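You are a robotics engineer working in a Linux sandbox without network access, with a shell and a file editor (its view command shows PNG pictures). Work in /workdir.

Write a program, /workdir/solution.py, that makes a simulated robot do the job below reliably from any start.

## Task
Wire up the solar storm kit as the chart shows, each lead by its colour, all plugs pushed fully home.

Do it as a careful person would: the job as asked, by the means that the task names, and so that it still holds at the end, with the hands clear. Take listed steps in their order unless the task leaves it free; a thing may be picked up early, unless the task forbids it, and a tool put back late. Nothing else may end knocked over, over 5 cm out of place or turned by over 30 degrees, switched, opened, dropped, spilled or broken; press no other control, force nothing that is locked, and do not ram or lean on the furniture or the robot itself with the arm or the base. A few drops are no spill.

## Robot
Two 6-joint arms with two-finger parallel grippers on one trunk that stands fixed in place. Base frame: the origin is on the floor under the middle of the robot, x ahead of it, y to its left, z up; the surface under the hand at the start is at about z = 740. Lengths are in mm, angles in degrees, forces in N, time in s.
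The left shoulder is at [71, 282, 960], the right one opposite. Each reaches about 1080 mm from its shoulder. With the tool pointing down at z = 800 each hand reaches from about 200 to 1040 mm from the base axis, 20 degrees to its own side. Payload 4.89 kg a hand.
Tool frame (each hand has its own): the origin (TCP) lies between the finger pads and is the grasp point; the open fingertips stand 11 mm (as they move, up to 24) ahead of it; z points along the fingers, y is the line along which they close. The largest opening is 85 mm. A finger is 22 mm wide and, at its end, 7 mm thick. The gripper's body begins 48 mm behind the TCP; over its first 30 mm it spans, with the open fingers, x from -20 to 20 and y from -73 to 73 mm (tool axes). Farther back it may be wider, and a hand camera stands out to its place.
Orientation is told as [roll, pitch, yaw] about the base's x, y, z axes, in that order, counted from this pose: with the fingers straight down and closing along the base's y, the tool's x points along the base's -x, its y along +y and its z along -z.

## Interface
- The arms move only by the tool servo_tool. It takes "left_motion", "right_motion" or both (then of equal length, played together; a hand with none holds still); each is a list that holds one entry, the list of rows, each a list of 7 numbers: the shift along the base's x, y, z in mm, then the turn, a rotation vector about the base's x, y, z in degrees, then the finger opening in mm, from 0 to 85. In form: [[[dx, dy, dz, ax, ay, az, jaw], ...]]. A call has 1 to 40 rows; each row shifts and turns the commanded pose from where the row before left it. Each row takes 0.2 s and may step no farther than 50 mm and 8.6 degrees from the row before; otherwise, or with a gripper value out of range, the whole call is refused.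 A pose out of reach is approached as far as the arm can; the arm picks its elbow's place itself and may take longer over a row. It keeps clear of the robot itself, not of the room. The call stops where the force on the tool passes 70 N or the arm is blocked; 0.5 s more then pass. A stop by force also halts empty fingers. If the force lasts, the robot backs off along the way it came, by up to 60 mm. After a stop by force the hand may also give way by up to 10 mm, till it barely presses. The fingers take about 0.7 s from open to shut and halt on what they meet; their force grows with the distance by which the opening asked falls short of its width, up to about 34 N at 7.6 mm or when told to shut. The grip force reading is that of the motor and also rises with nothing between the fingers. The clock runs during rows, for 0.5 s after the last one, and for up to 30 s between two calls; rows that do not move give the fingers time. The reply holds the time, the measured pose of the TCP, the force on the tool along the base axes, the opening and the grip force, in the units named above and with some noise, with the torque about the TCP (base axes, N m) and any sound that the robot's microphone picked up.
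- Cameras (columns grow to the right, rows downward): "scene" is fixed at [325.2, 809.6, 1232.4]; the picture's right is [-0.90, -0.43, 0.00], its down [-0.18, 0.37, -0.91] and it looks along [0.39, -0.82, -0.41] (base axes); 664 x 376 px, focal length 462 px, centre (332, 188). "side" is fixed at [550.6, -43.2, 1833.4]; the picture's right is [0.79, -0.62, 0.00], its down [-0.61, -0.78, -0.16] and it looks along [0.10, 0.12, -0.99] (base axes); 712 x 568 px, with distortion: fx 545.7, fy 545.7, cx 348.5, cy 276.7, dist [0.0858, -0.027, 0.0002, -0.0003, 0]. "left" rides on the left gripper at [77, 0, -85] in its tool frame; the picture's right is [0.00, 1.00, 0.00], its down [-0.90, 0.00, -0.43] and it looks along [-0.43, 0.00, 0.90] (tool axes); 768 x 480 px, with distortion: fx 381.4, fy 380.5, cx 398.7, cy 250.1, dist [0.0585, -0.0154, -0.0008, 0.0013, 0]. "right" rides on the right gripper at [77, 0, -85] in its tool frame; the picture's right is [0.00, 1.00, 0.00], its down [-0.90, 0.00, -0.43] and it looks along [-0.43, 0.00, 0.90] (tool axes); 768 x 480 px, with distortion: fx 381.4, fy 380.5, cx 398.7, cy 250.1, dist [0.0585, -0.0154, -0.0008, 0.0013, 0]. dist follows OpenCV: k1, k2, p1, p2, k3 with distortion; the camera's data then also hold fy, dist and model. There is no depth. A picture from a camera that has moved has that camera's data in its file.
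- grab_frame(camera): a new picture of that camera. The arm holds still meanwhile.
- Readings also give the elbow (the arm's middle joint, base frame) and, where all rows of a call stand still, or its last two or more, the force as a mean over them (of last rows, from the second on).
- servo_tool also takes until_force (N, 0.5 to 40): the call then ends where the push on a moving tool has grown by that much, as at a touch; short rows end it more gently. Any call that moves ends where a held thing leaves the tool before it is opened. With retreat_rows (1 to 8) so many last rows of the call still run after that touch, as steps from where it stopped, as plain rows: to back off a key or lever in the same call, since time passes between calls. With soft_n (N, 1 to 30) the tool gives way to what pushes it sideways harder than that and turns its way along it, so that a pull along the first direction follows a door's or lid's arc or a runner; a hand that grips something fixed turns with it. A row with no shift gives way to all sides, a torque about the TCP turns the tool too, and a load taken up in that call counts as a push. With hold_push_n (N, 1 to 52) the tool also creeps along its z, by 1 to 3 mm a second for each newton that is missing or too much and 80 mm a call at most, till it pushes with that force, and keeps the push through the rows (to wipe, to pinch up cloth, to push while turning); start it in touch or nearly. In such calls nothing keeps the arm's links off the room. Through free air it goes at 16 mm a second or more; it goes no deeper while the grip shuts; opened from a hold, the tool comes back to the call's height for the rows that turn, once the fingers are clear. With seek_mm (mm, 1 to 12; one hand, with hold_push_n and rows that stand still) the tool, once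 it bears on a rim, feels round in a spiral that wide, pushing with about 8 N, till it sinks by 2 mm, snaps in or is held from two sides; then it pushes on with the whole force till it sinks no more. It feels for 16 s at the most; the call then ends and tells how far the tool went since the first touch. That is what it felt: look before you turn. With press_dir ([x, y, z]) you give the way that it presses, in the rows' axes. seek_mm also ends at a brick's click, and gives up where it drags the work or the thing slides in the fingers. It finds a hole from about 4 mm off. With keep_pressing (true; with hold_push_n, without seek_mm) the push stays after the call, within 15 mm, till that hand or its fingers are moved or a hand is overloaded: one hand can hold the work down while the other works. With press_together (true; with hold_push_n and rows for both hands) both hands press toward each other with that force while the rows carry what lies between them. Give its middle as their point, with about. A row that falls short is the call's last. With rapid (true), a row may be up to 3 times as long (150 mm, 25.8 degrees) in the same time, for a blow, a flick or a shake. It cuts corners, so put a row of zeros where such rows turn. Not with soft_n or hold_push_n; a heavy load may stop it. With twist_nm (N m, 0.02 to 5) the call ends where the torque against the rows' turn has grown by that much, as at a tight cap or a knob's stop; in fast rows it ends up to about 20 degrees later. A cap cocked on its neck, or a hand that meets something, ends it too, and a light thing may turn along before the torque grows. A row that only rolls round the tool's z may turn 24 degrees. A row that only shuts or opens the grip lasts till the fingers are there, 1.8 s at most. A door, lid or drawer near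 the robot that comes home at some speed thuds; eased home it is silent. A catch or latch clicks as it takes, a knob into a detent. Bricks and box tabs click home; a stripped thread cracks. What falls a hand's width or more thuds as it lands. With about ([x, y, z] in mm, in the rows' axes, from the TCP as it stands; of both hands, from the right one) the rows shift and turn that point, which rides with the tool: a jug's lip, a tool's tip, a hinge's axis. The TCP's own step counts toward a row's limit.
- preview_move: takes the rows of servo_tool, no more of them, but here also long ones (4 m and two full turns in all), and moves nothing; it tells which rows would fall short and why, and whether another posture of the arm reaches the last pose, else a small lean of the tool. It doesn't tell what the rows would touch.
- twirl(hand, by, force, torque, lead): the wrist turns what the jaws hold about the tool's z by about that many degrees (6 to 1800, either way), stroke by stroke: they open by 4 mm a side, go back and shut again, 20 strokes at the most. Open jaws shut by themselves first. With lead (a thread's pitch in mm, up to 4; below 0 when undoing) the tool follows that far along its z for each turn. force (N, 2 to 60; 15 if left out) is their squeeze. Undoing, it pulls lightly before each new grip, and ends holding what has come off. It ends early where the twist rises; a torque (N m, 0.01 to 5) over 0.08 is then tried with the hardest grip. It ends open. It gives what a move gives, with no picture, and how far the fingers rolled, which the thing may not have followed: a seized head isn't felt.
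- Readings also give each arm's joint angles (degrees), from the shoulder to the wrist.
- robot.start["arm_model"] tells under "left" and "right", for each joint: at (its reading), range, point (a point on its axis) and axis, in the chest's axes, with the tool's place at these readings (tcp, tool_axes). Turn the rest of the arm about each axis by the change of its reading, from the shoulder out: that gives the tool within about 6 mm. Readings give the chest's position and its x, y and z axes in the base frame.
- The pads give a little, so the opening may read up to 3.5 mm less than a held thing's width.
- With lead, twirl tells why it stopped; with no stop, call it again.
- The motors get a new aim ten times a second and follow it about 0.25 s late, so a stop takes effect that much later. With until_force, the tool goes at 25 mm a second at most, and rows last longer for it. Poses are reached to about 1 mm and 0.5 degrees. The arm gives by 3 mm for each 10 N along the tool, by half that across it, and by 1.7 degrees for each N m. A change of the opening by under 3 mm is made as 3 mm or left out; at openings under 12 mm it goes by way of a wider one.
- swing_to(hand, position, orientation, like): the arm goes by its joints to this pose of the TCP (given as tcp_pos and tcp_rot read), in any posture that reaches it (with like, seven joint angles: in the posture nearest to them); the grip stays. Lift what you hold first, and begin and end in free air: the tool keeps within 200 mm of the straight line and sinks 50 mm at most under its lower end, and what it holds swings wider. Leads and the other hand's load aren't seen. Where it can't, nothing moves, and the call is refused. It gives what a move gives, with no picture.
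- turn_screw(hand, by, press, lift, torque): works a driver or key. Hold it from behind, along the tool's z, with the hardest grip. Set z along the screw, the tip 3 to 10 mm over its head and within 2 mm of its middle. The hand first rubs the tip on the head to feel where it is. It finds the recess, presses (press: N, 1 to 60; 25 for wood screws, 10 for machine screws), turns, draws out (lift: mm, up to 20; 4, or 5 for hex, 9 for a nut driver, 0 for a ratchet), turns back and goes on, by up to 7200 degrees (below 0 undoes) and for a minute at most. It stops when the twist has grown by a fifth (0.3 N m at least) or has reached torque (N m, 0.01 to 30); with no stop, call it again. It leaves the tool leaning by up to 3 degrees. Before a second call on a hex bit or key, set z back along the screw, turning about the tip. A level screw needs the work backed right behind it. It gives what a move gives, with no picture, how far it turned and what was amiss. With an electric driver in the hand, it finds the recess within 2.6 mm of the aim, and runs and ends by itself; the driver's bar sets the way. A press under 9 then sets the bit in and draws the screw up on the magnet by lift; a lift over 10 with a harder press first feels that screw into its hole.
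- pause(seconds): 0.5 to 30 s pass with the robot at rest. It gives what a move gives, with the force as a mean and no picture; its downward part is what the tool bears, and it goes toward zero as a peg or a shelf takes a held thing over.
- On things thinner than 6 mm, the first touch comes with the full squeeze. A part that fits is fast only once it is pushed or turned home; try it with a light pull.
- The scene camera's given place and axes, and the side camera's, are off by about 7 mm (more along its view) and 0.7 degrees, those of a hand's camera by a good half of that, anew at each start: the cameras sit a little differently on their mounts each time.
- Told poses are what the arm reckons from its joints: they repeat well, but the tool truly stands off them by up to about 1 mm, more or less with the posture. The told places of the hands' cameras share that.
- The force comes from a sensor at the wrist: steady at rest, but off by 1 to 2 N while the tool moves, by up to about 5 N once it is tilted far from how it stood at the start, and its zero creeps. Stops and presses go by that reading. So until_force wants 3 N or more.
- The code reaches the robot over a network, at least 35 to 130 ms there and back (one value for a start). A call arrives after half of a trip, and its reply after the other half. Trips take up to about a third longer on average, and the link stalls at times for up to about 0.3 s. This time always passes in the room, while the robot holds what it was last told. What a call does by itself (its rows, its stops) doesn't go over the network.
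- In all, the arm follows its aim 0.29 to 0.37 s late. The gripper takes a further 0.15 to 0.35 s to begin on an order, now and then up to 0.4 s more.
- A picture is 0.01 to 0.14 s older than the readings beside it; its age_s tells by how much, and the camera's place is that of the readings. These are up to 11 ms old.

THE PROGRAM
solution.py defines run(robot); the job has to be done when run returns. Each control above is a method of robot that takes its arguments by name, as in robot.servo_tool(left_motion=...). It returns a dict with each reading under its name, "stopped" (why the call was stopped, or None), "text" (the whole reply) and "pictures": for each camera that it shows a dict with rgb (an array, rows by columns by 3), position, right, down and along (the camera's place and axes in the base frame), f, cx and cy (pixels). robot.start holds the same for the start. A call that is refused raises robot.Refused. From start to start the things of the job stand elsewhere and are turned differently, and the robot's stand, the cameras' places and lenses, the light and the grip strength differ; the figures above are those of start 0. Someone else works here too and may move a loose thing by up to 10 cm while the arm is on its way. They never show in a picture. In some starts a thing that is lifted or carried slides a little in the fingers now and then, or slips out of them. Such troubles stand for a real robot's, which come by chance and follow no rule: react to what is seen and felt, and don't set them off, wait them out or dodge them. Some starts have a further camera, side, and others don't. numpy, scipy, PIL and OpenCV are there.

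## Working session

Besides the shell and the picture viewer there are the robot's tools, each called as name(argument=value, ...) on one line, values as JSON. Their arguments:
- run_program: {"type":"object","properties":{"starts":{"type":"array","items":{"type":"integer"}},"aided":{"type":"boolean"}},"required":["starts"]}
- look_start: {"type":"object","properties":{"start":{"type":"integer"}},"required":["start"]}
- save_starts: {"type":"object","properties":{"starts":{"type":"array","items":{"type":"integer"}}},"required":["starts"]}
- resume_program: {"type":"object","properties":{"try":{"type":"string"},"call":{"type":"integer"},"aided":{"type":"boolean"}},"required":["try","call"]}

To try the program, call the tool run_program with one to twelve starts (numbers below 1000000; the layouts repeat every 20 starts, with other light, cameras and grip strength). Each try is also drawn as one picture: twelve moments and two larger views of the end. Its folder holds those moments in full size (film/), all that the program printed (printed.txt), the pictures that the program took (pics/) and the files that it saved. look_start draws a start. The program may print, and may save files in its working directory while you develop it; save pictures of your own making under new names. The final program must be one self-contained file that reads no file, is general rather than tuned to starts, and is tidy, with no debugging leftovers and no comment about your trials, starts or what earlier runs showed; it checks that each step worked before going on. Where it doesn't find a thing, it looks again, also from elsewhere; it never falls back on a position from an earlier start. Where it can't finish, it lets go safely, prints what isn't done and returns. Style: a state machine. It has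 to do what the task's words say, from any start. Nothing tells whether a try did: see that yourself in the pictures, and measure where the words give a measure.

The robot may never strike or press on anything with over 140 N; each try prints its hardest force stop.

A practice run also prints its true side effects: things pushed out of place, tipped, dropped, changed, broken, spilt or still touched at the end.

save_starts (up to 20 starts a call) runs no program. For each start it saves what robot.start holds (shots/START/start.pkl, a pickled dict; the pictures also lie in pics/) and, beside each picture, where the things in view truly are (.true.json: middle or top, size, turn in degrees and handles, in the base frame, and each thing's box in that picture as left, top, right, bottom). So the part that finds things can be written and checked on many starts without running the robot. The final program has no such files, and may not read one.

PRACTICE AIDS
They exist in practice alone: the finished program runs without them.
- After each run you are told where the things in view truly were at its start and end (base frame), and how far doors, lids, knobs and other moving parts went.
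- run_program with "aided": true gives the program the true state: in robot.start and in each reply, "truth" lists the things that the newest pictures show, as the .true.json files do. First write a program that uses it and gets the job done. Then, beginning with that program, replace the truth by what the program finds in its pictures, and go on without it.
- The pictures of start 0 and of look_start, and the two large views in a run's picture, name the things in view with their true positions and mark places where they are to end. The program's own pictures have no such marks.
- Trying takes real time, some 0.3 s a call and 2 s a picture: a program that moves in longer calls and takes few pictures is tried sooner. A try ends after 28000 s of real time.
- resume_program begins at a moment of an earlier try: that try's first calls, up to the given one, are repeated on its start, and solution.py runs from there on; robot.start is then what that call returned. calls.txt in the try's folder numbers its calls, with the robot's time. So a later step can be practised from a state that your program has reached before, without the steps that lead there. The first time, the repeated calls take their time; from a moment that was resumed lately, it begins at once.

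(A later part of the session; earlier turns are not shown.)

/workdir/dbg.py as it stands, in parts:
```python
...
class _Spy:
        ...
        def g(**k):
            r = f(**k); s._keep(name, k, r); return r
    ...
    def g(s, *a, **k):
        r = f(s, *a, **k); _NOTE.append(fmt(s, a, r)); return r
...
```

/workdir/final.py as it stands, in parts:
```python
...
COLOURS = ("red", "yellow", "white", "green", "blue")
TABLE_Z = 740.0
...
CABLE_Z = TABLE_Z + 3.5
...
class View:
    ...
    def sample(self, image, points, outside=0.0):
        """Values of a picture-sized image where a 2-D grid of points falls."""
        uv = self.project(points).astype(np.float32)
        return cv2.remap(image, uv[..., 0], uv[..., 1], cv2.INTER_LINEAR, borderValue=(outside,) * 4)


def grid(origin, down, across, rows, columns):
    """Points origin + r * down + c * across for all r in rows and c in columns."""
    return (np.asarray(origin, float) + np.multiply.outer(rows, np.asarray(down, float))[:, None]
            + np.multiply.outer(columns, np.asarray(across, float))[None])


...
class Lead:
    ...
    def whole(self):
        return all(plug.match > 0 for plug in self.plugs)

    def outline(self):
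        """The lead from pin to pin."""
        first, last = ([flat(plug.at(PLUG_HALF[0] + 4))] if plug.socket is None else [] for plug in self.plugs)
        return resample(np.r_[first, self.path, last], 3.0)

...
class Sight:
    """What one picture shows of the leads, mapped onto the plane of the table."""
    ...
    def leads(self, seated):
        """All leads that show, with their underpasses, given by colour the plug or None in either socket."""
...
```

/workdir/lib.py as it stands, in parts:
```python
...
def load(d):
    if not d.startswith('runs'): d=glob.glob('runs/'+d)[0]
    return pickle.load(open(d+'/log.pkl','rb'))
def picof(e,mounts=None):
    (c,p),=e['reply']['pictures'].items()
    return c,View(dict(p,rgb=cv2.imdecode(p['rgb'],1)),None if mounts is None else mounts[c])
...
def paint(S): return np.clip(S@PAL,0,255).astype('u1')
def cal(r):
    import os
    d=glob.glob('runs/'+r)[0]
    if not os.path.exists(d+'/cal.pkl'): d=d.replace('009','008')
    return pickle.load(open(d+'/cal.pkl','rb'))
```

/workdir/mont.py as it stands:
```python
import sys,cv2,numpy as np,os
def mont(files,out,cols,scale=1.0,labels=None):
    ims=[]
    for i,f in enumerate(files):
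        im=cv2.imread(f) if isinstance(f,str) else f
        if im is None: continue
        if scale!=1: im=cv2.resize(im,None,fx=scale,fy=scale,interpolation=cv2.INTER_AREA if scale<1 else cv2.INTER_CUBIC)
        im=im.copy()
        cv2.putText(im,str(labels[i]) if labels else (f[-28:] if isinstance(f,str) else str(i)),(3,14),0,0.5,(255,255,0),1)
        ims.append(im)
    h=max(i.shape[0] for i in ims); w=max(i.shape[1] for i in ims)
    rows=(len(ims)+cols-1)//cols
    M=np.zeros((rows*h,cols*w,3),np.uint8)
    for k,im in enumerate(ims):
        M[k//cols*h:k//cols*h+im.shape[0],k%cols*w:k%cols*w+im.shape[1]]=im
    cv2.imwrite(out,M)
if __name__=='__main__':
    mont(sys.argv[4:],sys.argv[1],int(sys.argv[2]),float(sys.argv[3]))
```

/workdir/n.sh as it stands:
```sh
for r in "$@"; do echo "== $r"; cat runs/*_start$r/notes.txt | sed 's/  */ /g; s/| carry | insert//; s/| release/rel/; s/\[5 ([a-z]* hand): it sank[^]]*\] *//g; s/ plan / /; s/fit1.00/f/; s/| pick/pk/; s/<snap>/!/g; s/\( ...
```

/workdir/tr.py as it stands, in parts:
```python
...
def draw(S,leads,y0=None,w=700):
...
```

```bash
cd /workdir && cat src/45_plan.py; cat dbg.py; cat build.sh; cat stat2.py; cat t9.py; cat lib.py
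```

```text
# ---------------------------------------------------------------- what to do with a lead

GRIP_PITCH = -18.0
GRIP = np.array([-12.0, 0.0, 21.7])  # the TCP from the middle of a held plug, in the plug's axes
CABLE_GRIP_Z = TABLE_Z + 24.9
MAX_YAW = 130.0
TAUT = 328.0  # from this distance on, one plug drags the other
GRIPPER = np.array([[x * a, y * b, z] for x, y, z in ((11, 20, 24), (20, 73, -48), (40, 73, -78)) for a in (-1, 1)
                    for b in (-1, 1)] + [[110, -55, -80], [110, 55, -80]], float)  # its corners, in tool axes
SHOULDERS = {"left": 60 + 420j, "right": 60 - 420j}  # the axes that the arms swing about
WRIST_REACH = 878.0


def plug_wrist(places, yaws):
    """The wrist's place when the hand holds a plug."""
    return places - 87 * facing(yaws)


def spare_reach(side, one, other):
    """How much farther an arm could reach than to both of these places of its wrist."""
    return WRIST_REACH - np.maximum(abs(one - SHOULDERS[side]), abs(other - SHOULDERS[side]))


def best_reach(one, other):
    return np.maximum(spare_reach("left", one, other), spare_reach("right", one, other))


@dataclass
class Slide:
    """A pull on a cable: the grip's place and yaw at the start and at the end, and its height on the way."""
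    start: np.ndarray
    start_yaw: float
    end: np.ndarray
    end_yaw: float
    lift: float

    def wrists(self):
        return flat(self.start), flat(self.end)


@dataclass
class Transfer:
    """A plug's way from where it is to a socket, or to another spot on the table."""
    plug: Plug
    goal: Plug
    lift: float = 85.0

    def wrists(self):
        return tuple(plug_wrist(flat(plug.pos), plug.yaw) for plug in (self.plug, self.goal))


def home(sockets, socket):
    """A plug that is home in a socket."""
    return Plug(sockets[socket] - [PLUG_HALF[0], 0, 0], 0.0, 1.0, socket)


def loop_height(depth):
    """How high a plugged lead's loop hangs over the table, this far before the devices."""
    return np.clip(SOCKET_HEIGHT - 0.3 * (depth - 40), 10, SOCKET_HEIGHT)


def would_cover(sockets, lead):
    """Whether a loop between two sockets would come down on a lead."""
    span, offsets = gap(*sockets), flat(sockets.mean(0)) - lead.outline()
    return bool(((offsets.real / (250 - 0.4 * span)) ** 2 + (offsets.imag / (span / 2 + 18)) ** 4 < 1).any())


def trail(nodes, slack, grip, ends):
    """Where a lead's nodes come to lie as the one with the index grip is drawn to each of the ends."""
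    reach = np.maximum(abs(nodes - nodes[grip]), np.minimum(slack, TAUT - 10))
    places = np.tile(nodes, (len(ends), 1))
    for share in np.linspace(0, 1, 13)[1:]:
        hand = nodes[grip] + share * (ends[:, None] - nodes[grip])
        places = hand + (places - hand) * np.minimum(1, reach / (abs(places - hand) + 1e-6))
    return places


def spread(nodes, runs, grip, places):
    """Corrects the trailed places of a loose lead: the stiff cable keeps its plugs apart as it swings round."""
    before, after = nodes[[0, -1]], places[:, [0, -1]]
    swing = np.angle((after.mean(1) - places[:, grip]) / (before.mean() - nodes[grip]))
    lack = 0.9 * (before[0] - before[1]) * np.exp(0.8j * swing) - (after[:, 0] - after[:, 1])
    return places + np.outer(lack * ramp(abs(after - before).mean(1), 5, 60), (runs[grip] - runs) / np.ptp(runs))


def fan(lengths):
    """Steps of these lengths, all round."""
    return np.outer(lengths, facing(np.arange(0, 360, 10))).ravel()


class Planner:
    """Weighs plugging one end of a lead against first pulling its cable or setting a plug down elsewhere.

    Places are complex numbers x + iy; a shape is a row of them, the lead's nodes from plug to plug. The left
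    plug goes to the left socket, unless the ends are crossed. A cost of 1 is about the trouble of one more move.
    `leeway` is by how much the fingers may crowd other leads.
    """

    PLUG_HAND = flat(GRIPPER @ tool_axes(pitch=GRIP_PITCH).T + GRIP)
    CABLE_HAND = flat(GRIPPER @ tool_axes().T)

    def __init__(self, sight, leads, colour, wiring, seated, refused, leeway):
        self.sight, self.lead, self.refused, self.leeway = sight, leads[colour], np.array(refused, complex), leeway
        self.homes = [home(sight.sockets, socket) for socket in wiring[colour]]
        self.seats = np.array([flat(plug.pos) for plug in self.homes])
        self.loose = np.array([plug.socket is None for plug in self.lead.plugs])
        self.yaws = np.array([plug.yaw for plug in self.lead.plugs])
        steps = np.linspace(0, len(self.lead.path) - 1, len(self.lead.path) // 20 + 2).astype(int)
        self.nodes = np.r_[flat(self.lead.plugs[0].pos), self.lead.path[steps], flat(self.lead.plugs[1].pos)]
        self.runs = np.r_[-PLUG_TAIL, steps, steps[-1] + PLUG_TAIL]
        self.from_end = abs(self.runs - self.runs[[0, -1], None])
        others = {other: pair for other, pair in wiring.items() if other != colour}
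        free = {other: self.lying_mask(other) for other, pair in others.items() if not seated.issuperset(pair)}
        hanging = {other: self.hanging_mask(other, seated.intersection(pair))
                   for other, pair in others.items() if not seated.isdisjoint(pair)}
        upper = self.lead.under()
        self.to_lying, self.to_hanging = self.distances(free.values()), self.distances(hanging.values())
        self.to_upper = self.distances(masks[other] for masks in (free, hanging) for other in upper & masks.keys())
        self.linking = max((self.link_cost(sight.sockets[list(wiring[other]), 1]) for other in upper), default=0)
        self.clasped = [leads[other] for other in upper & free.keys() if colour in leads[other].under()]
        self.dragging = 1.5 * bool(upper & free.keys()) + 1.5 * bool(self.clasped)
        self.crossing = 0.2 + 2 * ramp(abs(self.seats[0] - self.seats[1]), 170, 260)

    def link_cost(self, sockets_y):
        """The cost of ending up looped through another lead: little if their sockets are neighbours."""
        apart = max(sockets_y.min() - self.seats.imag.max(), self.seats.imag.min() - sockets_y.max())
        return 0.3 + self.loose.all() + 4 * ramp(apart, 40, 240)

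    def lying_mask(self, colour):
        """Another lead's cells, without the glints on this lead's plugs."""
        sight = self.sight
        spines = [sight.behind(plug.at(a) + 3 * UP) for plug in self.lead.plugs for a in np.linspace(-PLUG_TAIL, 20, 8)]
        mask = (sight.maps[colour] > 0.5) & ~sight.overhang
        mask[mask] = abs(flat(sight.points[mask])[:, None] - spines).min(1) > 10
        return mask

    def hanging_mask(self, colour, sockets):
        """The cells beneath a plugged lead."""
        sight = self.sight
        points = sight.points + (TABLE_Z + loop_height(sight.depth) - CABLE_Z)[..., None] * UP
        mask = (sight.view.sample(sight.scores[colour], points) > 0.5) & (sight.depth > 55)
        for socket in sockets:
            mask |= (sight.depth <= 55) & (abs(points[..., 1] - sight.sockets[socket, 1]) < 6)
        return mask & ~sight.overhang

    def distances(self, masks):
        """A function that tells how far places are from the masks' cells; specks don't count."""
        taken = np.zeros(self.sight.depth.shape, bool)
        for mask in masks:
            labels, _ = ndimage.label(mask, np.ones((3, 3)))
            taken |= mask & (np.bincount(labels.ravel())[labels] > 10)
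        field = np.minimum(cv2.distanceTransform((~taken).astype(np.uint8), cv2.DIST_L2, 5), 200) * self.sight.CELL
        return lambda places: self.sight.read(field, places) + self.leeway

    def room(self, places, yaws, hand):
        """How far a hand at these places and yaws keeps from the devices, the wall and its wrist's stop."""
        corners = places[..., None] + facing(yaws)[..., None] * hand
        wall = self.sight.sockets[3, 1] + TABLE_ENDS[0]
        return np.minimum.reduce([self.sight.face_x - 3 - corners.real.max(-1), corners.imag.min(-1) - wall,
                                  MAX_YAW - abs(yaws)])

    def margin(self, places, yaws):
        """How much room other things leave to spare for gripping plugs that lie so."""
        way = facing(yaws)
        return np.minimum.reduce([self.to_lying(places - 4 * way) - 19, self.to_hanging(places - 10 * way) - 28,
                                  self.room(places, wrap(yaws), self.PLUG_HAND),
                                  places.real - (self.sight.face_x - TABLE_DEPTH + 16)])

    def own_margin(self, shapes, end):
        """How much room the rest of the lead leaves to spare for gripping one end's plug."""
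        plug, other, cable = shapes[:, -end], shapes[:, end - 1], shapes[:, self.from_end[end] > 70]
        return np.minimum(abs(plug - other) - 42, abs(cable - plug[:, None]).min(1, initial=99) - 23)

    def refusals(self, places):
        return (abs(places[..., None] - self.refused) < 16).sum(-1)

    def gripping_costs(self, shapes, yaws, end, doubt):
        """For each shape: the cost of taking one end's plug, if its place is known to within doubt."""
        margin = np.minimum(self.margin(shapes[:, -end], yaws), self.own_margin(shapes, end))
        return 3 * ramp(margin, doubt, 0) + self.refusals(shapes[:, -end]) + 0.3 * ramp(abs(wrap(yaws)), 50, MAX_YAW)

    def can_grip(self, end):
        return self.loose[end] and self.lead.plugs[end].match > 0 and self.margin(self.nodes[-end], self.yaws[end]) > 0

    def plugging_costs(self, shapes, yaws, doubt):
        """For each shape and its plugs' yaws: the cost of bringing either end to either seat next."""
        costs = np.full((len(shapes), 2, 2), np.inf)
        for end in np.flatnonzero(self.loose):
            gripping = self.gripping_costs(shapes, yaws[:, end], end, doubt)
            for seat in range(2) if self.loose.all() else [end]:
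                spare = best_reach(plug_wrist(shapes[:, -end], yaws[:, end]), plug_wrist(self.seats[seat], 0))
                costs[:, end, seat] = gripping + 3 * ramp(spare, doubt, 0) + np.maximum(-spare, 0) / 100
                if self.loose.all():
                    costs[:, end, seat] += (self.crossing * (seat != end)
                                            + self.aftermath(end, self.seats[seat], shapes[:, end - 1], yaws[:, 1 - end], doubt))
        return costs

    def aftermath(self, end, seat, places, yaws, doubt):
        """The cost of how the other plug, now at places and yaws, will lie once this end is in a seat."""
        away = places - seat
        way, dragged, stretch = unit_way(away), np.maximum(abs(away) - TAUT, 0), ramp(abs(away), 190, TAUT)
        left_at = places - dragged * way
        margin = self.margin(left_at, yaws + 0.75 * stretch * wrap(heading(away) - yaws))
        tail = left_at[:, None] - way[:, None] * np.arange(30, 110, 15)
        aside = away.imag * (1 if end else -1)
        return (ramp(margin, doubt + 13 * stretch + 0.2 * dragged, 0) + dragged / 300 + abs(away) / 3000
                + ramp(aside, 70, 40) + 2 * self.crossing * ramp(aside, 30, 0)
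                + 0.5 * stretch * ramp(self.to_hanging(tail).min(1), 16, 8))

    def pluggings(self):
        """The cost and the transfer for each way to plug an end as the lead lies."""
        costs = self.plugging_costs(self.nodes[None], self.yaws[None], 2.0)[0]
        for end, seat in np.argwhere(np.isfinite(costs)):
            move = Transfer(self.lead.plugs[end], self.homes[seat])
            if self.can_grip(end) and best_reach(*move.wrists()) > 0:
                yield costs[end, seat] + (not self.lead.whole()) + self.linking + self.dragging, move

    def slides(self):
        """The cost and the best pull for each node where the cable can be gripped."""
        for k in range(2, len(self.nodes) - 2):
            place = self.nodes[k]
            beside = abs(self.nodes - place)[abs(self.runs - self.runs[k]) > 50].min(initial=99)
            if (self.sight.read(self.sight.maps[self.lead.colour], place) > 0.4 and beside > 28
                    and 25 < self.sight.face_x - place.real < TABLE_DEPTH - 14 and (self.from_end[~self.loose, k] > 210).all()
                    and self.to_lying(place) > 21 and self.to_hanging(place) > 28):
                yield self.best_slide(k)

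    def best_slide(self, k):
        face_x, start, before = self.sight.face_x, self.nodes[k], self.nodes[[0, -1]]
        pulls = fan(np.arange(35, 300, 20))
        ends = start + pulls
        shapes = trail(self.nodes, (0.8 if self.loose.all() else 0.86) * abs(self.runs - self.runs[k]), k, ends)
        if self.loose.all():
            shapes = spread(self.nodes, self.runs, k, shapes)
        plugs = shapes[:, [0, -1]]
        moved, depth = abs(plugs - before), face_x - plugs.real
        turned = ramp(moved, 5, 60) * heading((plugs - ends[:, None]) / (before - start))
        twist = np.clip(turned[:, self.loose].mean(1), -55, 55)
        start_yaw = wrap(2 * heading(self.nodes[k + 1] - self.nodes[k - 1]) + twist) / 2 - twist / 2
        shares = np.linspace(0, 1, 25)
        wake = before[:, None] + (plugs - before)[..., None] * shares[6:]
        askew = abs(heading(pulls / (start - before[self.loose].mean())))
        on_table = (depth < 252 - 0.1 * abs(pulls)[:, None]) | (depth < face_x - before.real + 1)
        allowed = ((moved[:, self.loose].max(1) > 25) & (moved[:, ~self.loose] < 1).all(1) & (askew < 85)
                   & on_table.all(1) & (depth.mean(1) < 230) & (ends.real > 280) & (ends.real < face_x - 70)
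                   & (ends.imag < self.sight.sockets[3, 1] + TABLE_ENDS[1] - 60) & (best_reach(start, ends) > 0)
                   & (self.to_hanging(start + np.outer(pulls, shares)).min(1) > 26)
                   & (self.room(np.full_like(ends, start), start_yaw, self.CABLE_HAND) > 0)
                   & (self.room(ends, start_yaw + twist, self.CABLE_HAND) > 0))
        to_loops = np.where(abs(shapes - self.nodes) > 10, self.to_hanging(shapes), 99)
        covered = np.maximum((self.linking + self.dragging) * ramp(self.to_upper(shapes).min(1), 28, 6),
                             ramp(to_loops.min(1), 28, 6))
        snags = (self.to_lying(wake).min(2) < 13) & (moved > 20)
        # Where nothing lies over the lead, a plug near the grip can be lifted over what would catch it.
        snagging = snags @ (np.full(2, 0.7) if self.lead.underpasses else 0.1 + 0.6 * ramp(self.from_end[:, k], 70, 170))
        costs = (self.plugging_costs(shapes, self.yaws + turned, 14.0).min((1, 2)) + covered + self.dragging + snagging
                 + abs(pulls) / 1000 + 0.5 * ramp(abs(pulls), 160, 300) + 0.3 * ramp(askew, 40, 85) + self.refusals(start)
                 + 0.6 * ramp(abs(self.runs[k] - self.runs.mean()), 30, 200) * self.loose.all())
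        costs[~allowed] = np.inf
        best = costs.argmin()
        lift = 60.0 if snags[best].any() and not self.lead.underpasses else 14.0
        return costs[best], Slide(lying(start), start_yaw[best], lying(ends[best]), start_yaw[best] + twist[best], lift)

    def walks(self):
        """The cost and the best transfer to another spot for each plug that can be gripped."""
        return [self.best_walk(end) for end in range(2) if self.can_grip(end)]

    def best_walk(self, end):
        start, run = self.nodes[-end], self.from_end[end]
        steps = fan(np.arange(30, 330, 12))
        spots, depth = start + steps, self.sight.face_x - (start + steps).real
        shapes = trail(self.nodes, 0.86 * run, -end, spots)
        clear_run = min((run[abs(self.nodes - place).argmin()] for _, place, _ in self.lead.underpasses), default=run.max())
        lift = 30.0 if self.lead.underpasses else 85.0
        neck = abs(run - min(90, clear_run)).argmin()
        yaws = np.tile(self.yaws, (len(spots), 1))
        yaws[:, end] += 0.8 * heading((spots - shapes[:, neck]) / (start - self.nodes[neck] + 1e-6))
        margin = np.minimum(self.margin(spots, yaws[:, end]), self.own_margin(shapes, end))
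        track, bend = start + np.outer(steps, np.linspace(0, 1, 25)), self.nodes[len(run) // 2]
        opening = heading((start - bend) / (self.nodes[end - 1] - bend))
        allowed = ((clear_run > 40) & (abs(shapes - self.nodes)[:, run >= clear_run].max(1) < 8) & (margin > 3)
                   & (abs(spots - shapes[:, neck]) > 0.85 * abs(start - self.nodes[neck])) & (depth > 50) & (depth < 240)
                   & ((opening + heading((spots - bend) / (start - bend))) * opening > 0)  # not across its own cable
                   & (spots.imag < self.sight.sockets[3, 1] + TABLE_ENDS[1] - 60)
                   & (best_reach(plug_wrist(start, self.yaws[end]), plug_wrist(spots, yaws[:, end])) > 0)
                   & ((self.to_hanging(track).min(1) > 26) | (lift > SOCKET_HEIGHT)))
        costs = self.plugging_costs(shapes, yaws, 8.0).min((1, 2)) + self.linking + self.dragging
        for partner in self.clasped:  # a clasp is undone once this lead lies only under its partner, not over it too
            undone = crossings(shapes, partner.outline()).sum((1, 2)) == self.lead.passes_under(partner.colour)
            costs[undone] = (ramp(margin, 22, 3) + abs(steps) / 300)[undone]
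        costs += 0.15 + abs(steps) / 1000 + self.gripping_costs(self.nodes[None], self.yaws[[end]], end, 2.0)
        costs[~allowed] = np.inf
        best = costs.argmin()
        return costs[best], Transfer(self.lead.plugs[end], Plug(lying(spots[best], PLUG_Z), wrap(yaws[best, end])), lift)

    def best_move(self, detour):
        """The least cost and its move; any move that plugs nothing costs `detour` more."""
        moves = [*self.pluggings(), *((cost + detour, move) for cost, move in (*self.slides(), *self.walks()))]
        return min(moves, key=lambda move: move[0], default=(np.inf, None))


# ---- development wrapper (not part of the final program)
import pickle as _pickle, time as _time, traceback as _tb
_LOG = []; _TAG = [""]; _NOTE = []; _SPY = []; _PLANS = []
class _Spy:
    def __init__(s, robot):
        s._r = robot; s.start = robot.start; s.Refused = robot.Refused; s.clock = 0; s._keep("start", {}, robot.start); _SPY.append(s)
    def _keep(s, name, k, r):
        e = {a: b for a, b in r.items() if a not in ("pictures", "arm_model")}
        e["pictures"] = {c: dict(p, rgb=cv2.imencode(".png", np.asarray(p["rgb"], np.uint8))[1]) for c, p in r.get("pictures", {}).items()}
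        s.clock = r.get("clock", s.clock)
        for l in r.get("text", "").splitlines():
            if l.startswith("heard"): _NOTE.append("<" + l[7:] + ">")
        if r.get("stopped") and "until_force" not in k: _NOTE.append("[" + r["stopped"][15:70] + "]")
        _LOG.append(dict(call=name, args=k, reply=e, tag=_TAG[0]))
    def __getattr__(s, name):
        f = getattr(s._r, name)
        def g(**k):
            r = f(**k); s._keep(name, k, r); return r
        return g
def _wrap(cls, name, fmt):
    f = getattr(cls, name)
    def g(s, *a, **k):
        r = f(s, *a, **k); _NOTE.append(fmt(s, a, r)); return r
    setattr(cls, name, g)
def _rel(S, p): return "%d,%d" % (S.face_x - p[0], p[1] - S.sockets[3, 1])
def _mv(S, m):
    if m is None: return "-"
    if isinstance(m, Slide): return "slide%s %s>%s" % ("^" * (m.lift > 20), _rel(S, m.start), _rel(S, m.end))
    return "%s>%s" % (_rel(S, m.plug.pos), "#%d" % m.goal.socket if m.goal.socket is not None else "%s@%d" % (_rel(S, m.goal.pos), m.goal.yaw))
def _bm(s, a, r):
    m = r[1]
    _PLANS.append(dict(n=len(_LOG) - 1, colour=s.lead.colour, seated=set(_JOB[0].seated), refused=s.refused, leeway=s.leeway, detour=a[0],
                       move=m and ((m.start, m.end) if isinstance(m, Slide) else (m.plug.pos, m.goal.pos))))
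    return "{%s u:%s} %.2f %s" % (" ".join("in" if p.socket is not None else "%s@%d%s" % (_rel(s.sight, p.pos), p.yaw, "" if p.match else "?") for p in s.lead.plugs), "".join(c[0] for c in s.lead.under()), r[0], _mv(s.sight, m))
_JOB = []
_wrap(Planner, "best_move", _bm)
_wrap(Job, "survey", lambda s, a, r: _JOB.append(s) or " ".join(c[0] + "".join("<" + u[0] for u in l.under()) for c, l in s.leads.items()))
_wrap(Sight, "refit", lambda s, a, r: "fit%.2f/%.0f" % (r.match, gap(r.pos, a[1].pos)))
_wrap(Sight, "plug_in", lambda s, a, r: "%d:none" % a[1] if r is None else "%d:%.1f" % (a[1], r.pos[0] - s.sockets[a[1], 0] + 14))
_wrap(Arm, "lower", lambda s, a, r: "low%.1f" % r if abs(r) > 1.2 else "")
_wrap(Arm, "grip", lambda s, a, r: "g%.1f" % r if a[0] == 0 else "")
_wrap(Job, "push", lambda s, a, r: "push%.1f" % s.pin_depth())
_wrap(Job, "feel", lambda s, a, r: "feel%.1f(%.1f,%.1f)" % (s.pin_depth(), *(s.arm.pos - s.move.goal.pos - s.held)[1:]))
def _state(name):
    f = getattr(Job, name)
    def g(s):
        _TAG[0] = "%s %s" % (name, s.colour); n = len(_LOG); r = f(s)
        if name == "measure": _pickle.dump((s.sockets, {k: a.mount for k, a in s.arms.items()}), open("cal.pkl", "wb"))
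        t = " ".join(x for x in _NOTE if x); _NOTE.clear()
        if name != "choose":
            with open("notes.txt", "a") as o:
                o.write("\n%d %ds %s %s " % (n, _SPY[0].clock, (s.colour or "-")[0].upper(), name) if name in ("plan", "inspect", "finish", "find_kit", "survey") else "| %s " % name); o.write(t + " ")
        return r
    setattr(Job, name, g)
for _s in State: _state(_s.name.lower())
_run = run
def run(robot):
    t = _time.time(); c = _time.process_time()
    try: _run(_Spy(robot))
    except Exception: print(_tb.format_exc()[-900:])
    finally:
        _pickle.dump(_LOG, open("log.pkl", "wb"))
        _pickle.dump(_PLANS, open("plans.pkl", "wb"))
        open("time.txt", "w").write("real %.0f cpu %.0f\n" % (_time.time() - t, _time.process_time() - c))
cd /workdir; cat src/*.py > final.py; cat final.py dbg.py > solution.py
from lib import *
import sys
rows=[]
for d in sorted(glob.glob('runs/01[2-9]_*')):
    L=load(d); so,m=pickle.load(open(d+'/cal.pkl','rb'))
    for n,e in enumerate(L):
        if not e['tag'].startswith('carry') or L[n-1]['tag'].startswith('carry') or not L[n+1]['tag'].startswith('insert'): continue
        s='left' if 'left_motion' in e['args'] else 'right'; P=lambda k:np.array(L[k]['reply'][s+'_tcp_pos']); F=lambda k:np.array(L[k]['reply'][s+'_contact_force'])
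        low=P(n-3)[2]-PLUG_Z-GRIP[2]; gz=P(n-2)[2]-PLUG_Z-GRIP[2]; pz=P(n-1)[2]-PLUG_Z-GRIP[2]
        k=abs(so[:,1]-P(n)[1]).argmin(); err=P(n)-so[k]+[32,0,0]-GRIP; e2=P(n+1)-so[k]+[14,0,0]-GRIP
        snap='snap' in L[n+1]['reply']['text']; cnt=sum(x['tag'].startswith('insert') for x in L[n+1:n+12])
        rows.append((d[-3:],n,s[0],k,low,gz,pz,F(n-1)[2],L[n-2]['reply'][s+'_opening'],err[1],err[2],e2[0]+10,e2[1],e2[2],L[n]['reply'][s+'_tcp_rot'][1],snap,cnt))
A=np.array([r[4:] for r in rows],float); ok=A[:,-2]>0
print(len(A),ok.sum()); print('low gz pz Fz open | ey ez | depth ey ez pitch')
print('ok mean',A[ok].mean(0).round(1)[:-2]); print('ok sd',A[ok].std(0).round(1)[:-2]); print('ok max',A[ok].max(0).round(1)[:-2]);print('ok min',A[ok].min(0).round(1)[:-2])
for r in rows:
    if not r[-2]: print('%s %3d %s #%d  %4.1f %4.1f %4.1f F%4.1f o%4.1f | %4.1f %4.1f | %4.1f %4.1f %4.1f %5.1f %s %d'%r)
rel=A[:,10-1]-A[:,1]
for lo,hi in ((-9,0),(0,.7),(.7,1.4),(1.4,2.1),(2.1,9)):
    q=(rel>=lo)&(rel<hi); print('z over grip',lo,hi,q.sum(),(~ok[q]).sum())
import glob,re,numpy as np,sys
SY=[310,175,48,0,-48,-149,-195,-241,-350,-475]
rows=[]
for d in sorted(glob.glob('runs/01[2-9]_*')):
    ls=[l for l in open(d+'/notes.txt').read().split('\n') if ' plan ' in l]
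    for a,b in zip(ls,ls[1:]):
        m=re.search(r' (\w) plan \{(-?\d+),(-?\d+)@(-?\d+) (-?\d+),(-?\d+)@(-?\d+) u:(\w*)\} [\d.]+ (-?\d+),(-?\d+)>#(\d).*release',a)
        n=re.search(r' (\w) plan \{(?:in )?(-?\d+),(-?\d+)@(-?\d+)(?: in)? u',b)
        if not(m and n and m[1]==n[1]): continue
        v=[int(x) for x in m.groups()[1:7]]; end=int((v[0],v[1])!=(int(m[9]),int(m[10])))
        o=v[3:] if end==0 else v[:3]; p=-o[0]+1j*o[1]; seat=-14+1j*SY[int(m[11])]; q=-int(n[2])+1j*int(n[3]); away=p-seat; way=away/abs(away)
        g=-int(m[9])+1j*int(m[10]); dd=(q-p)/way; turn=(np.angle(away,deg=True)-o[2]+180)%360-180
        rows.append((abs(away),d[-3:],m[1],end,m[11],dd.real,dd.imag*np.sign(turn),turn,(int(n[4])-o[2]+180)%360-180))
for r in sorted(rows): print('%3d %s %s e%d #%s along %4d across %4d  to-turn %4d turned %4d'%r)
import pickle,glob,cv2,numpy as np
exec(''.join(open(f).read() for f in sorted(glob.glob('/workdir/src/*.py'))))
from mont import mont
def load(d):
    if not d.startswith('runs'): d=glob.glob('runs/'+d)[0]
    return pickle.load(open(d+'/log.pkl','rb'))
def picof(e,mounts=None):
    (c,p),=e['reply']['pictures'].items()
    return c,View(dict(p,rgb=cv2.imdecode(p['rgb'],1)),None if mounts is None else mounts[c])
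def bgr(v): return np.ascontiguousarray(np.clip(v.rgb if hasattr(v,'rgb') else v,0,255).astype('u1')[...,::-1])
def pics(L,tag=None): return [e for e in L if e['call']=='grab_frame' and (tag is None or e['tag']==tag)]
PAL=np.array([(40,40,255),(0,230,255),(255,255,255),(40,220,40),(255,90,40)],float)
def paint(S): return np.clip(S@PAL,0,255).astype('u1')
def cal(r):
    import os
    d=glob.glob('runs/'+r)[0]
    if not os.path.exists(d+'/cal.pkl'): d=d.replace('009','008')
    return pickle.load(open(d+'/cal.pkl','rb'))
```

```bash
cd /workdir && python stat2.py; cat src/30_row.py src/35_chart.py; ls runs | tail -30; cat t8.py; cat tr.py; cat ok.py
```

```text
202 174
low gz pz Fz open | ey ez | depth ey ez pitch
ok mean [ -0.1  -0.1  -0.2  11.3  12.9  -0.3   0.9   9.   -0.    0.6 -18.4]
ok sd [0.6 0.6 0.6 1.5 0.2 0.9 0.7 1.5 0.6 0.7 0.3]
ok max [  1.3   1.4   1.3  15.4  13.3   2.    3.6  12.2   1.4   2.3 -17.7]
ok min [ -1.8  -1.6  -1.7   7.4  12.7  -2.6  -0.8   4.7  -1.6  -1.7 -19.3]
140  82 r #8   0.3  0.3  0.0 F 9.0 o13.2 | -0.2  0.5 |  8.1  0.2  1.2 -18.4 False 3
142  50 r #5  -0.1 -0.2 -0.3 F11.6 o13.2 |  1.1  0.8 | -3.0  1.5  1.0 -18.6 False 2
142  77 r #7  -0.7 -0.8 -0.9 F11.4 o13.2 |  2.0  0.5 | -0.9  1.9 -0.0 -18.5 False 4
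142 106 r #8  -0.6 -0.6 -0.8 F 8.5 o12.8 |  1.8  0.0 |  2.1  2.2 -0.6 -18.7 False 6
142 161 l #1  -0.2 -0.2 -0.4 F12.9 o13.2 |  1.9  0.6 |  0.5  1.6  0.4 -19.0 False 2
148  99 r #6   1.9  0.8  0.6 F 9.1 o13.0 |  0.5  4.5 |  1.7  1.2  4.5 -18.5 False 4
148 165 l #0   1.5  1.5  1.5 F14.5 o13.0 |  0.7  4.2 |  0.5  0.4  4.4 -18.8 False 2
152  76 r #9  -0.2 -0.2 -0.2 F11.1 o12.9 |  2.0  1.2 | -1.6  1.9  0.7 -18.8 False 2
152 153 r #6  -0.5 -0.5 -0.5 F10.5 o12.9 |  1.2  0.7 | -2.2  1.9  0.9 -18.6 False 4
160  76 r #8   0.2  0.2 -0.1 F 7.1 o12.7 | -1.0  2.3 |  6.9  0.2  1.0 -18.6 False 5
164 100 l #3   0.3  0.3  0.3 F12.1 o12.9 | -1.3  1.1 |  4.2 -0.7  0.7 -18.3 False 3
166  36 l #3   0.7  0.8  0.8 F12.5 o12.8 | -2.1  1.0 |  0.7 -2.2  1.3 -18.3 False 2
166  73 l #2  -0.2 -0.3 -0.7 F12.2 o12.8 | -1.0  1.0 |  6.3  0.9  1.1 -18.9 False 3
170  88 r #8   1.6  1.6  1.3 F 9.2 o13.2 |  1.0  3.9 |  4.0  1.4  4.0 -18.7 False 9
170 143 l #1   2.2  2.2  2.1 F13.0 o13.2 |  0.4  5.5 |  3.4  0.7  5.7 -18.6 False 5
170 219 r #6   0.0 -0.9 -0.9 F10.0 o12.7 |  0.6  1.0 | -0.6  1.0  1.1 -18.1 False 2
170 256 r #4   1.5  1.5  1.5 F11.0 o12.7 |  0.5  3.6 |  1.1 -0.1  1.7 -18.6 False 2
172  47 l #2  -0.1 -0.3 -0.3 F 9.6 o12.8 | -1.7  0.9 | -3.1 -1.3  2.0 -18.0 False 2
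172 114 r #7  -0.9 -0.8 -0.9 F12.1 o12.8 | -0.7  0.2 | -3.4 -0.3  1.2 -18.8 False 2
172 153 r #8   0.4  0.4  0.4 F10.9 o12.8 | -0.1  1.0 |  0.4 -0.2  2.3 -18.0 False 2
172 191 l #3  -1.1 -1.0 -1.0 F13.7 o12.8 | -0.8 -0.6 | -3.7 -0.2  0.1 -18.3 False 2
173  60 l #0   1.0  1.0  1.0 F 9.1 o13.3 | -1.5  2.3 |  0.9 -1.3  1.5 -18.5 False 2
173 125 l #3   0.9  0.9  0.9 F11.6 o12.7 |  0.1  2.7 |  8.3  0.9  1.3 -18.9 False 3
174  89 r #8   0.3  0.2  0.2 F 9.6 o13.3 |  1.4  0.9 |  6.8 -0.8  1.4 -18.9 False 3
174 106 r #6  -0.2 -0.2 -0.4 F 8.8 o12.8 | -0.4  0.6 |  5.9 -0.8  1.2 -18.2 False 3
175 187 l #2  -1.2 -1.1 -1.2 F11.9 o12.9 | -2.4 -0.2 |  1.4 -2.7 -0.2 -18.8 False 2
176 167 l #0  -0.2 -0.2 -0.5 F 8.9 o12.8 |  1.4  1.2 |  6.1 -0.8  1.8 -18.6 False 5
178 112 r #6   0.6  0.6  0.6 F11.0 o12.8 |  0.6  1.7 |  8.4  0.2  1.0 -18.8 False 3
z over grip -9 0 21 0
z over grip 0 0.7 71 8
z over grip 0.7 1.4 72 10
z over grip 1.4 2.1 32 5
z over grip 2.1 9 6 5

# ---------------------------------------------------------------- the devices

def find_controller(view):
    """The middle of the blue controller's front edge on the table, or None."""
    xs, ys = np.arange(450.0, 1150.0, 2.0), np.arange(-500.0, 700.0, 2.0)
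    red, green, blue = np.moveaxis(view.sample(view.rgb, grid(TABLE_Z * UP, [1, 0, 0], [0, 1, 0], xs, ys)) + 8, -1, 0)
    mask = ((blue > 1.3 * red) & (blue > 1.1 * green) & (green > 1.15 * red)).astype(np.uint8)
    mask = cv2.morphologyEx(mask, cv2.MORPH_CLOSE, np.ones((17, 1), np.uint8))
    mask = cv2.morphologyEx(mask, cv2.MORPH_OPEN, np.ones((9, 21), np.uint8))
    labels, _ = ndimage.label(mask)
    for index, (rows, _) in sorted(enumerate(ndimage.find_objects(labels), 1), key=lambda b: b[1][0].start):
        front = np.flatnonzero((labels[rows.start:rows.start + 4] == index).any(0))
        if 125 < 2 * len(front) < 185 and 2 * (rows.stop - rows.start) > 50:
            return np.array([xs[rows.start], ys[front].mean(), TABLE_Z])
    return None


def spot_socket(view, guess, reach):
    """The pixel of the socket within `reach` (sideways, upward) of the guess, or None.

    A socket is a dark hole in a lighter ring, on a plain face.
    """
    step, margin = 0.25, 32
    ys, zs = (np.arange(-int(r / step) - margin, int(r / step) + margin + 1) * step for r in reach)
    points = grid(guess, UP, [0, 1, 0], zs, ys)
    brightness = view.sample(view.rgb, points, -1e6).mean(-1)
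    shade = np.log(np.maximum(brightness, 0) + 10.0)
    dz, dy = np.mgrid[-margin:margin + 1, -margin:margin + 1] * step
    radius, bearing = np.hypot(dy, dz), np.arctan2(dz, dy)

    def mean_over(weights):
        return cv2.filter2D(shade, -1, (weights / weights.sum()).astype(np.float32))

    def sectors(middle, width):
        ring = np.exp(-0.5 * ((radius - middle) / width) ** 2)
        return np.array([mean_over(ring * (np.cos(bearing - k * np.pi / 4) > 0.9)) for k in range(8)])

    hole, ring = mean_over(np.clip((2.2 - radius) / step, 0, 1)), sectors(3.2, 0.3)
    score = np.maximum(ring, sectors(4.2, 0.3)).min(0) - hole - 2 * sectors(6.0, 0.7).std(0)
    score[ndimage.minimum_filter(brightness, 2 * margin + 1, mode="constant", cval=-1) < 0] = 0
    if score.max() < 0.12:
        return None
    row, column = np.unravel_index(score.argmax(), score.shape)
    window = np.s_[row - 7:row + 8, column - 7:column + 8]
    near = (ring.mean(0) - hole)[window]
    weights = np.clip(near - 0.85 * near.max(), 0, None)
    return view.project(np.tensordot(weights / weights.sum(), points[window], 2))


def sight_sockets(views, guess, reach):
    """All sightings (side, view, socket's index, pixel) in the views, given as (side, view)."""
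    sightings = []
    for (side, view), (k, place) in itertools.product(views, enumerate(guess)):
        toward = place - view.pos
        if np.linalg.norm(toward) < 340 and unit(toward)[0] > 0.55:
            pixel = spot_socket(view, place, reach)
            if pixel is not None:
                sightings.append((side, view, k, pixel))
    return sightings


def calibrate(sightings, guess):
    """Fits the sockets and both cameras' mounts to sightings (side, view, socket's index, pixel).

    Returns the sockets, the mounts by side and each sighting's miss in pixels.
    """
    def unpack(x):
        return x[:30].reshape(10, 3), {"left": x[30:36], "right": x[36:42]}

    def misses(x):
        sockets, mounts = unpack(x)
        for view, side in {view: side for side, view, _, _ in sightings}.items():
            view.set_mount(mounts[side])
        return np.array([view.project(sockets[k]) - pixel for _, view, k, pixel in sightings])

    def residuals(x):
        sockets, mounts = unpack(x)
        shift = (sockets - guess).mean(0)
        return np.concatenate([misses(x).ravel() / 0.4, ((sockets - guess - shift) / [0.6, 2.0, 0.4]).ravel(),
                               *(m / [2.5, 2.5, 6, 0.35, 0.35, 0.35] for m in mounts.values())])

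    x = np.r_[guess.ravel(), np.zeros(12)]
    for loss in ("soft_l1", "cauchy"):
        x = least_squares(residuals, x, loss=loss, f_scale=2.5, max_nfev=30).x
    return *unpack(x), np.linalg.norm(misses(x), axis=1)


def measure_sockets(views, guess):
    """The sockets' places, the cameras' mounts, and how often each socket was sighted."""
    sockets, mounts, counts = guess, None, np.zeros(10, int)
    for reach in ((20, 13), (6, 3)):
        sightings = sight_sockets(views, sockets, reach)
        if len(sightings) < 8:
            break
        sockets, mounts, miss = calibrate(sightings, guess)
        counts = np.bincount([k for (_, _, k, _), m in zip(sightings, miss) if m < 2.0], minlength=10)
    return sockets, mounts, counts


# ---------------------------------------------------------------- the chart

def chart_board(view, controller):
    """The chart, upright and at 1 mm a pixel, with its paper made white; None if it isn't in view."""
    points = grid(controller + [170, 0, 0], turn(pitch=20) @ UP, [0, 1, 0], np.arange(480.0, 60.0, -1), np.arange(300.0, -500.0, -1))
    flat = view.sample(view.rgb, points)
    pale = cv2.GaussianBlur(flat.min(-1), (0, 0), 1.5)
    labels, count = ndimage.label(ndimage.binary_opening(pale > 0.7 * np.percentile(pale, 92), np.ones((5, 5))))
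    if count == 0:
        return None
    paper = labels == 1 + np.bincount(labels.ravel())[1:].argmax()
    outline = cv2.convexHull(np.argwhere(paper)[:, ::-1].astype(np.int32))
    board = cv2.erode(cv2.fillConvexPoly(np.zeros(paper.shape, np.uint8), outline, 1), np.ones((9, 9)))
    return np.where(board[..., None] > 0, flat / np.median(flat[paper], axis=0), 1).astype(np.float32)


def chart_terminals(board):
    """The row of ten black dots as (column, row), from left to right; None if there is none."""
    solid = cv2.GaussianBlur(cv2.erode(1 - board.max(-1), np.ones((3, 3))), (0, 0), 1.8)
    dots = np.argwhere((solid == ndimage.maximum_filter(solid, 15)) & (solid > 0.22))[:, ::-1]
    best, strength = None, 0.0
    for a, b in itertools.combinations(dots, 2):
        run, rise = b - a
        if abs(run) > 200 and abs(rise) < 0.1 * abs(run):
            row = dots[abs(dots[:, 1] - a[1] - (dots[:, 0] - a[0]) * rise / run) < 3]
            if len(row) == len(SOCKETS) and solid[row[:, 1], row[:, 0]].mean() > strength:
                best, strength = row[row[:, 0].argsort()], solid[row[:, 1], row[:, 0]].mean()
    return best


def line_colour(patch):
    """The colour of the line that runs down through a patch of the chart."""
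    across = patch.mean(0)
    red, green, blue = ink = across[np.ptp(across, axis=1).argmax()]
    if np.ptp(ink) < 0.24:
        return "white"
    if blue > max(red, green):
        return "blue"
    if green > red:
        return "green"
    return "yellow" if green - blue > 0.45 * (red - blue) else "red"


def read_chart(view, controller):
    """For each colour its two sockets' indices, left one first; None unless all ten are read."""
    board = chart_board(view, controller)
    dots = None if board is None else chart_terminals(board)
    if dots is None:
        return None
    read = [line_colour(board[row + 14:row + 30, max(column - 8, 0):column + 9]) for column, row in dots]
    wiring = {colour: tuple(k for k, seen in enumerate(read) if seen == colour) for colour in COLOURS}
    return wiring if all(len(pair) == 2 for pair in wiring.values()) else None
010_start107
010_start115
011_start121
011_start122
011_start127
011_start128
011_start131
011_start132
011_start135
011_start137
012_start140
012_start141
012_start142
012_start143
012_start148
012_start149
012_start152
012_start156
013_start160
013_start164
013_start165
013_start166
013_start170
013_start172
013_start173
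013_start174
013_start175
013_start176
013_start178
013_start179
from tr import *
# t8.py cols scale start:n:colourletter ...   replay planner
ims=[];lab=[]
for a in sys.argv[3:]:
    r,n,c=a.split(':'); c=next(x for x in COLOURS if x[0]==c)
    S,seated,sp=sight(r,n); leads=S.leads(sp); im,px=draw(S,leads); t=time.time()
    P=Planner(S,leads,c,W,seated,[],0)
    txt=[]
    for name,ms,col in (('P',list(P.pluggings()),(0,0,0)),('S',list(P.slides()),(255,0,255)),('W',P.walks(),(255,255,0))):
        if not ms: continue
        cost,m=min(ms,key=lambda m:m[0]); txt.append('%s%.2f'%(name,cost+0.6*(name!='P')))
        if np.isinf(cost): continue
        p,q=(m.start,m.end) if name=='S' else (m.plug.pos,m.goal.pos)
        cv2.arrowedLine(im,tuple(px(flat(p)).tolist()),tuple(px(flat(q)).tolist()),col,2,tipLength=.05)
        if name=='W': cv2.line(im,tuple(px(flat(m.goal.at(-26))).tolist()),tuple(px(flat(m.goal.at(20))).tolist()),(255,128,0),4)
    ims.append(im); lab.append(a+' '+' '.join(txt)+' u:'+''.join(x[0] for x in leads[c].under()))
print('%.1fs'%(time.time()-t)); mont(ims,'v/a.png',int(sys.argv[1]),float(sys.argv[2]),lab)
from lib import *
import sys,re,time
W={'yellow':(0,2),'red':(1,3),'green':(4,5),'white':(6,8),'blue':(7,9)}
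def sight(r,n):
    r='*_start'+r; L=load(r); so,m=cal(r)[:2]; n=next(k for k in range(int(n),len(L)) if L[k]['call']=='grab_frame'); d=glob.glob('runs/'+r)[0]
    seated={int(k) for line in open(d+'/notes.txt').read().split('\n')[2:] if int(line.split()[0])<n-7 for k in re.findall(r'release (\d):-?\d',line)}
    S=Sight(picof(L[n],m)[1],so)
    return S,seated,{c:[home(so,k) if k in seated else None for k in W[c]] for c in W}
def draw(S,leads,y0=None,w=700):
    y0=S.view.pos[1]+w/2 if y0 is None else y0
    P=grid([S.face_x,y0,CABLE_Z],[-1,0,0],[0,-1,0],np.arange(0,380.),np.arange(0,w*1.)); im=bgr(S.view.sample(S.view.rgb,P))
    px=lambda z:np.stack([y0-np.imag(z),S.face_x-np.real(z)],-1).round().astype(np.int32)
    for l in leads.values():
        cv2.polylines(im,[px(l.outline())],False,(0,0,0),1)
        for p in l.plugs: cv2.circle(im,tuple(px(flat(p.pos)).tolist()),2,(0,0,0) if p.match else (255,0,255),-1 if p.match else 4)
        for c,pl,sg in l.underpasses: cv2.circle(im,tuple(px(pl).tolist()),10,PAL[COLOURS.index(c)].tolist(),2)
    return im,px
if __name__=='__main__':
    ims=[];lab=[]
    for a in sys.argv[3:]:
        S,seated,sp=sight(*a.split(':')); t=time.time(); leads=S.leads(sp); t=time.time()-t
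        ims.append(draw(S,leads)[0]); lab.append(a+' '+' '.join('%s%d%s'%(c[0],len(l.path),''.join('<'+x[0] for x in l.under())) for c,l in leads.items()))
    print('%.1fs'%t); mont(ims,'v/a.png',int(sys.argv[1]),float(sys.argv[2]),lab)
import glob,re,sys
# compact verdicts from notes
for d in sorted(glob.glob('runs/%s_*'%sys.argv[1])):
    t=open(d+'/notes.txt').read()
    print(d[-9:],'slides',t.count('| slide'),'walks',t.count('| set_down')-t.count('| withdraw'),'withdraw',t.count('| withdraw'),'picks',t.count('| pick'),'feel',t.count('feel'),'pop',t.count('pop'),'thud',t.count('thud'),'none',t.count(':none'),re.findall(r'(\d+)s . finish',t),open(d+'/printed.txt').read()[:100].strip())
```

```bash
cd /workdir && cat > t10.py <<'EOF'
from lib import *
import sys
# over-exposure census: per start and camera, share of table pixels saturated
for d in sorted(glob.glob('runs/01[0-9]_*')):
    L=load(d)
    try: so,m=pickle.load(open(d+'/cal.pkl','rb'))[:2]
    except Exception: continue
    out=[]
    for e in [e for e in L if e['call']=='grab_frame' and e['tag'].startswith('survey')]:
        c,v=picof(e,m)
        P=grid([so[:,0].mean(),v.pos[1],TABLE_Z],[-1,0,0],[0,1,0],np.arange(40,280.,4),np.arange(-250,250.,4))
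        s=v.sample(v.rgb,P).reshape(-1,3); out.append('%s %s'%(c[0],np.median(s,0).astype(int)))
    print(d[-3:],*out)
EOF
python t10.py; W=170 sh n.sh 176 | head -30
```

```text
100 r [230 182 125] l [208 161 107]
104 r [216 171 120] l [190 150 103]
107 r [192 127  80] l [183 139  95]
115 r [182 140  90] l [145 107  66]
121 r [206 157 107] l [192 146  96]
122 r [154 120  83] l [167 128  89]
127 r [198 150 100] l [189 148  99]
128 r [188 147 100] l [179 140  94]
131 r [247 201 140] l [220 172 116]
132 r [196 146  94] l [194 145  91]
135 r [190 150 102] l [190 138  89]
137 r [215 172 126] l [193 150 108]
140 r [200 155 108] l [181 141  96]
141 r [230 198 155] l [234 189 145]
142 r [212 170 116] l [217 167 112]
143 r [235 196 149] l [193 161 117]
148 r [202 162 112] l [178 143 100]
149 r [171 134  93] l [182 145 101]
152 r [184 151 114] l [197 150 102]
156 r [191 147  98] l [174 121  78]
160 r [206 167 122] l [217 172 120]
164 r [205 170 122] l [203 158 108]
165 r [204 159 105] l [171 132  84]
166 r [199 162 109] l [164 129  81]
170 r [212 163 112] l [212 167 114]
172 r [179 141 100] l [207 168 119]
173 r [194 157 113] l [164 123  82]
174 r [198 157 115] l [203 161 116]
175 r [198 144  92] l [155 118  79]
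176 r [229 187 137] l [222 173 123]
178 r [194 164 116] l [241 193 133]
179 r [249 208 156] l [226 188 132]
== 176
23 44s - survey y<w w g b r 
28 47s R {49,378@-1 52,274@0 u:} 0.38 52,274>#1 pk f/0 g12.8  ! push9.4 rel 1:-0.7 
41 70s R {in 47,372@23 u:} 0.00 47,372>#3 pk f/1 g13.2  ! push10.1 rel 3:-0.6 
54 98s B {53,-357@4 44,-460@5 u:} 0.04 44,-460>#9 pk f/2 g12.8  ! push8.2 rel 9:-1.3 
68 121s B {53,-358@6 in u:} 0.00 53,-358>#7 pk f/1 g12.8  ! push9.6 rel 7:0.3 
81 144s W {97,-27@5 87,-130@6 u:} 0.25 87,-130>#8 pk f/1 g12.8  ! push9.6 rel 8:-1.1 
94 168s W {111,-52@65 in u:} 0.06 111,-52>#6 pk fit0.90/2 low9.7 
101 179s W {112,-53@64 in u:} 0.95 slide 141,-108>189,-135 | slide g1.9 
111 195s W {151,-84@70 in u:} 1.96 slide^ 207,-212>285,-346 | slide g3.1 
121 215s W {239,-216@78 in u:} 0.11 239,-216>#6 pk fit0.93/1 g12.8  ! push10.6 rel 6:-1.0 
134 244s Y {127,30@15 101,-72@15 u:} 0.90 127,30>54,117@34 pk f/1 g12.8 | set_down 
146 264s Y {42,119@22 90,-71@-17 u:} 0.03 90,-71>#2 pk f/0 g12.8  ! push9.6 rel 2:-0.3 
159 287s Y {41,110@4 in u:} 0.00 41,110>#0 pk f/1 g12.8  push6.2 push9.0 ! push11.8 rel 0:-0.2 
176 321s G {153,-148@27 108,-239@25 u:w} 1.10 slide 280,-212>380,-93 | slide low1.2 g1.2 
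187 337s G {241,-120@-13 259,-188@1 u:} 0.09 241,-120>#4 pk f/1 g13.2  ! push8.8 rel 4:0.1 
200 360s G {in 247,-205@-85 u:} 0.13 247,-205>#5 pk f/1 g13.2  ! push8.9 rel 5:0.6 
213 400s G inspect 9:-1.1 8:-1.7 7:0.7 6:-0.7 5:0.4 4:0.2 3:-0.6 2:-0.5 1:-0.5 0:-0.1 
224 403s G finish 
```

```bash
cd /workdir && cat > t11.py <<'EOF'
from tr import *
# t11.py start:k(0 right/1 left)[:gain] ... survey picture + colour scores
ims=[];lab=[]
for a in sys.argv[3:]:
    r,k,*g=a.split(':'); L=load('*_start'+r); so,m=cal('*_start'+r)[:2]
    e=[e for e in L if e['call']=='grab_frame' and e['tag'].startswith('survey')][int(k)] if len(k)==1 else next(e for e in L[int(k):] if e['call']=='grab_frame')
    v=picof(e,m)[1]
    if g: v.rgb=np.clip(v.rgb*float(g[0]),0,255)
    S=Sight(v,so); leads=S.leads({c:[None,None] for c in W})
    im,px=draw(S,{}); 
    P=grid([S.face_x,v.pos[1]+350,CABLE_Z],[-1,0,0],[0,-1,0],np.arange(0,380.),np.arange(0,700.))
    sc=paint(np.stack([v.sample(S.scores[c],P) for c in COLOURS],-1))
    for l in leads.values(): cv2.polylines(sc,[px(l.outline())],False,(255,0,255),1)
    ims+= [im[:310],sc[:310]]; lab+=[a,' '.join('%s%d%s'%(c[0],len(l.path),'' if l.whole() else '?') for c,l in leads.items())]
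mont(ims,'v/a.png',int(sys.argv[1]),float(sys.argv[2]),lab)
EOF
python t11.py 2 1 176:0 179:0 131:0 178:1
```

```text
(no output)
```

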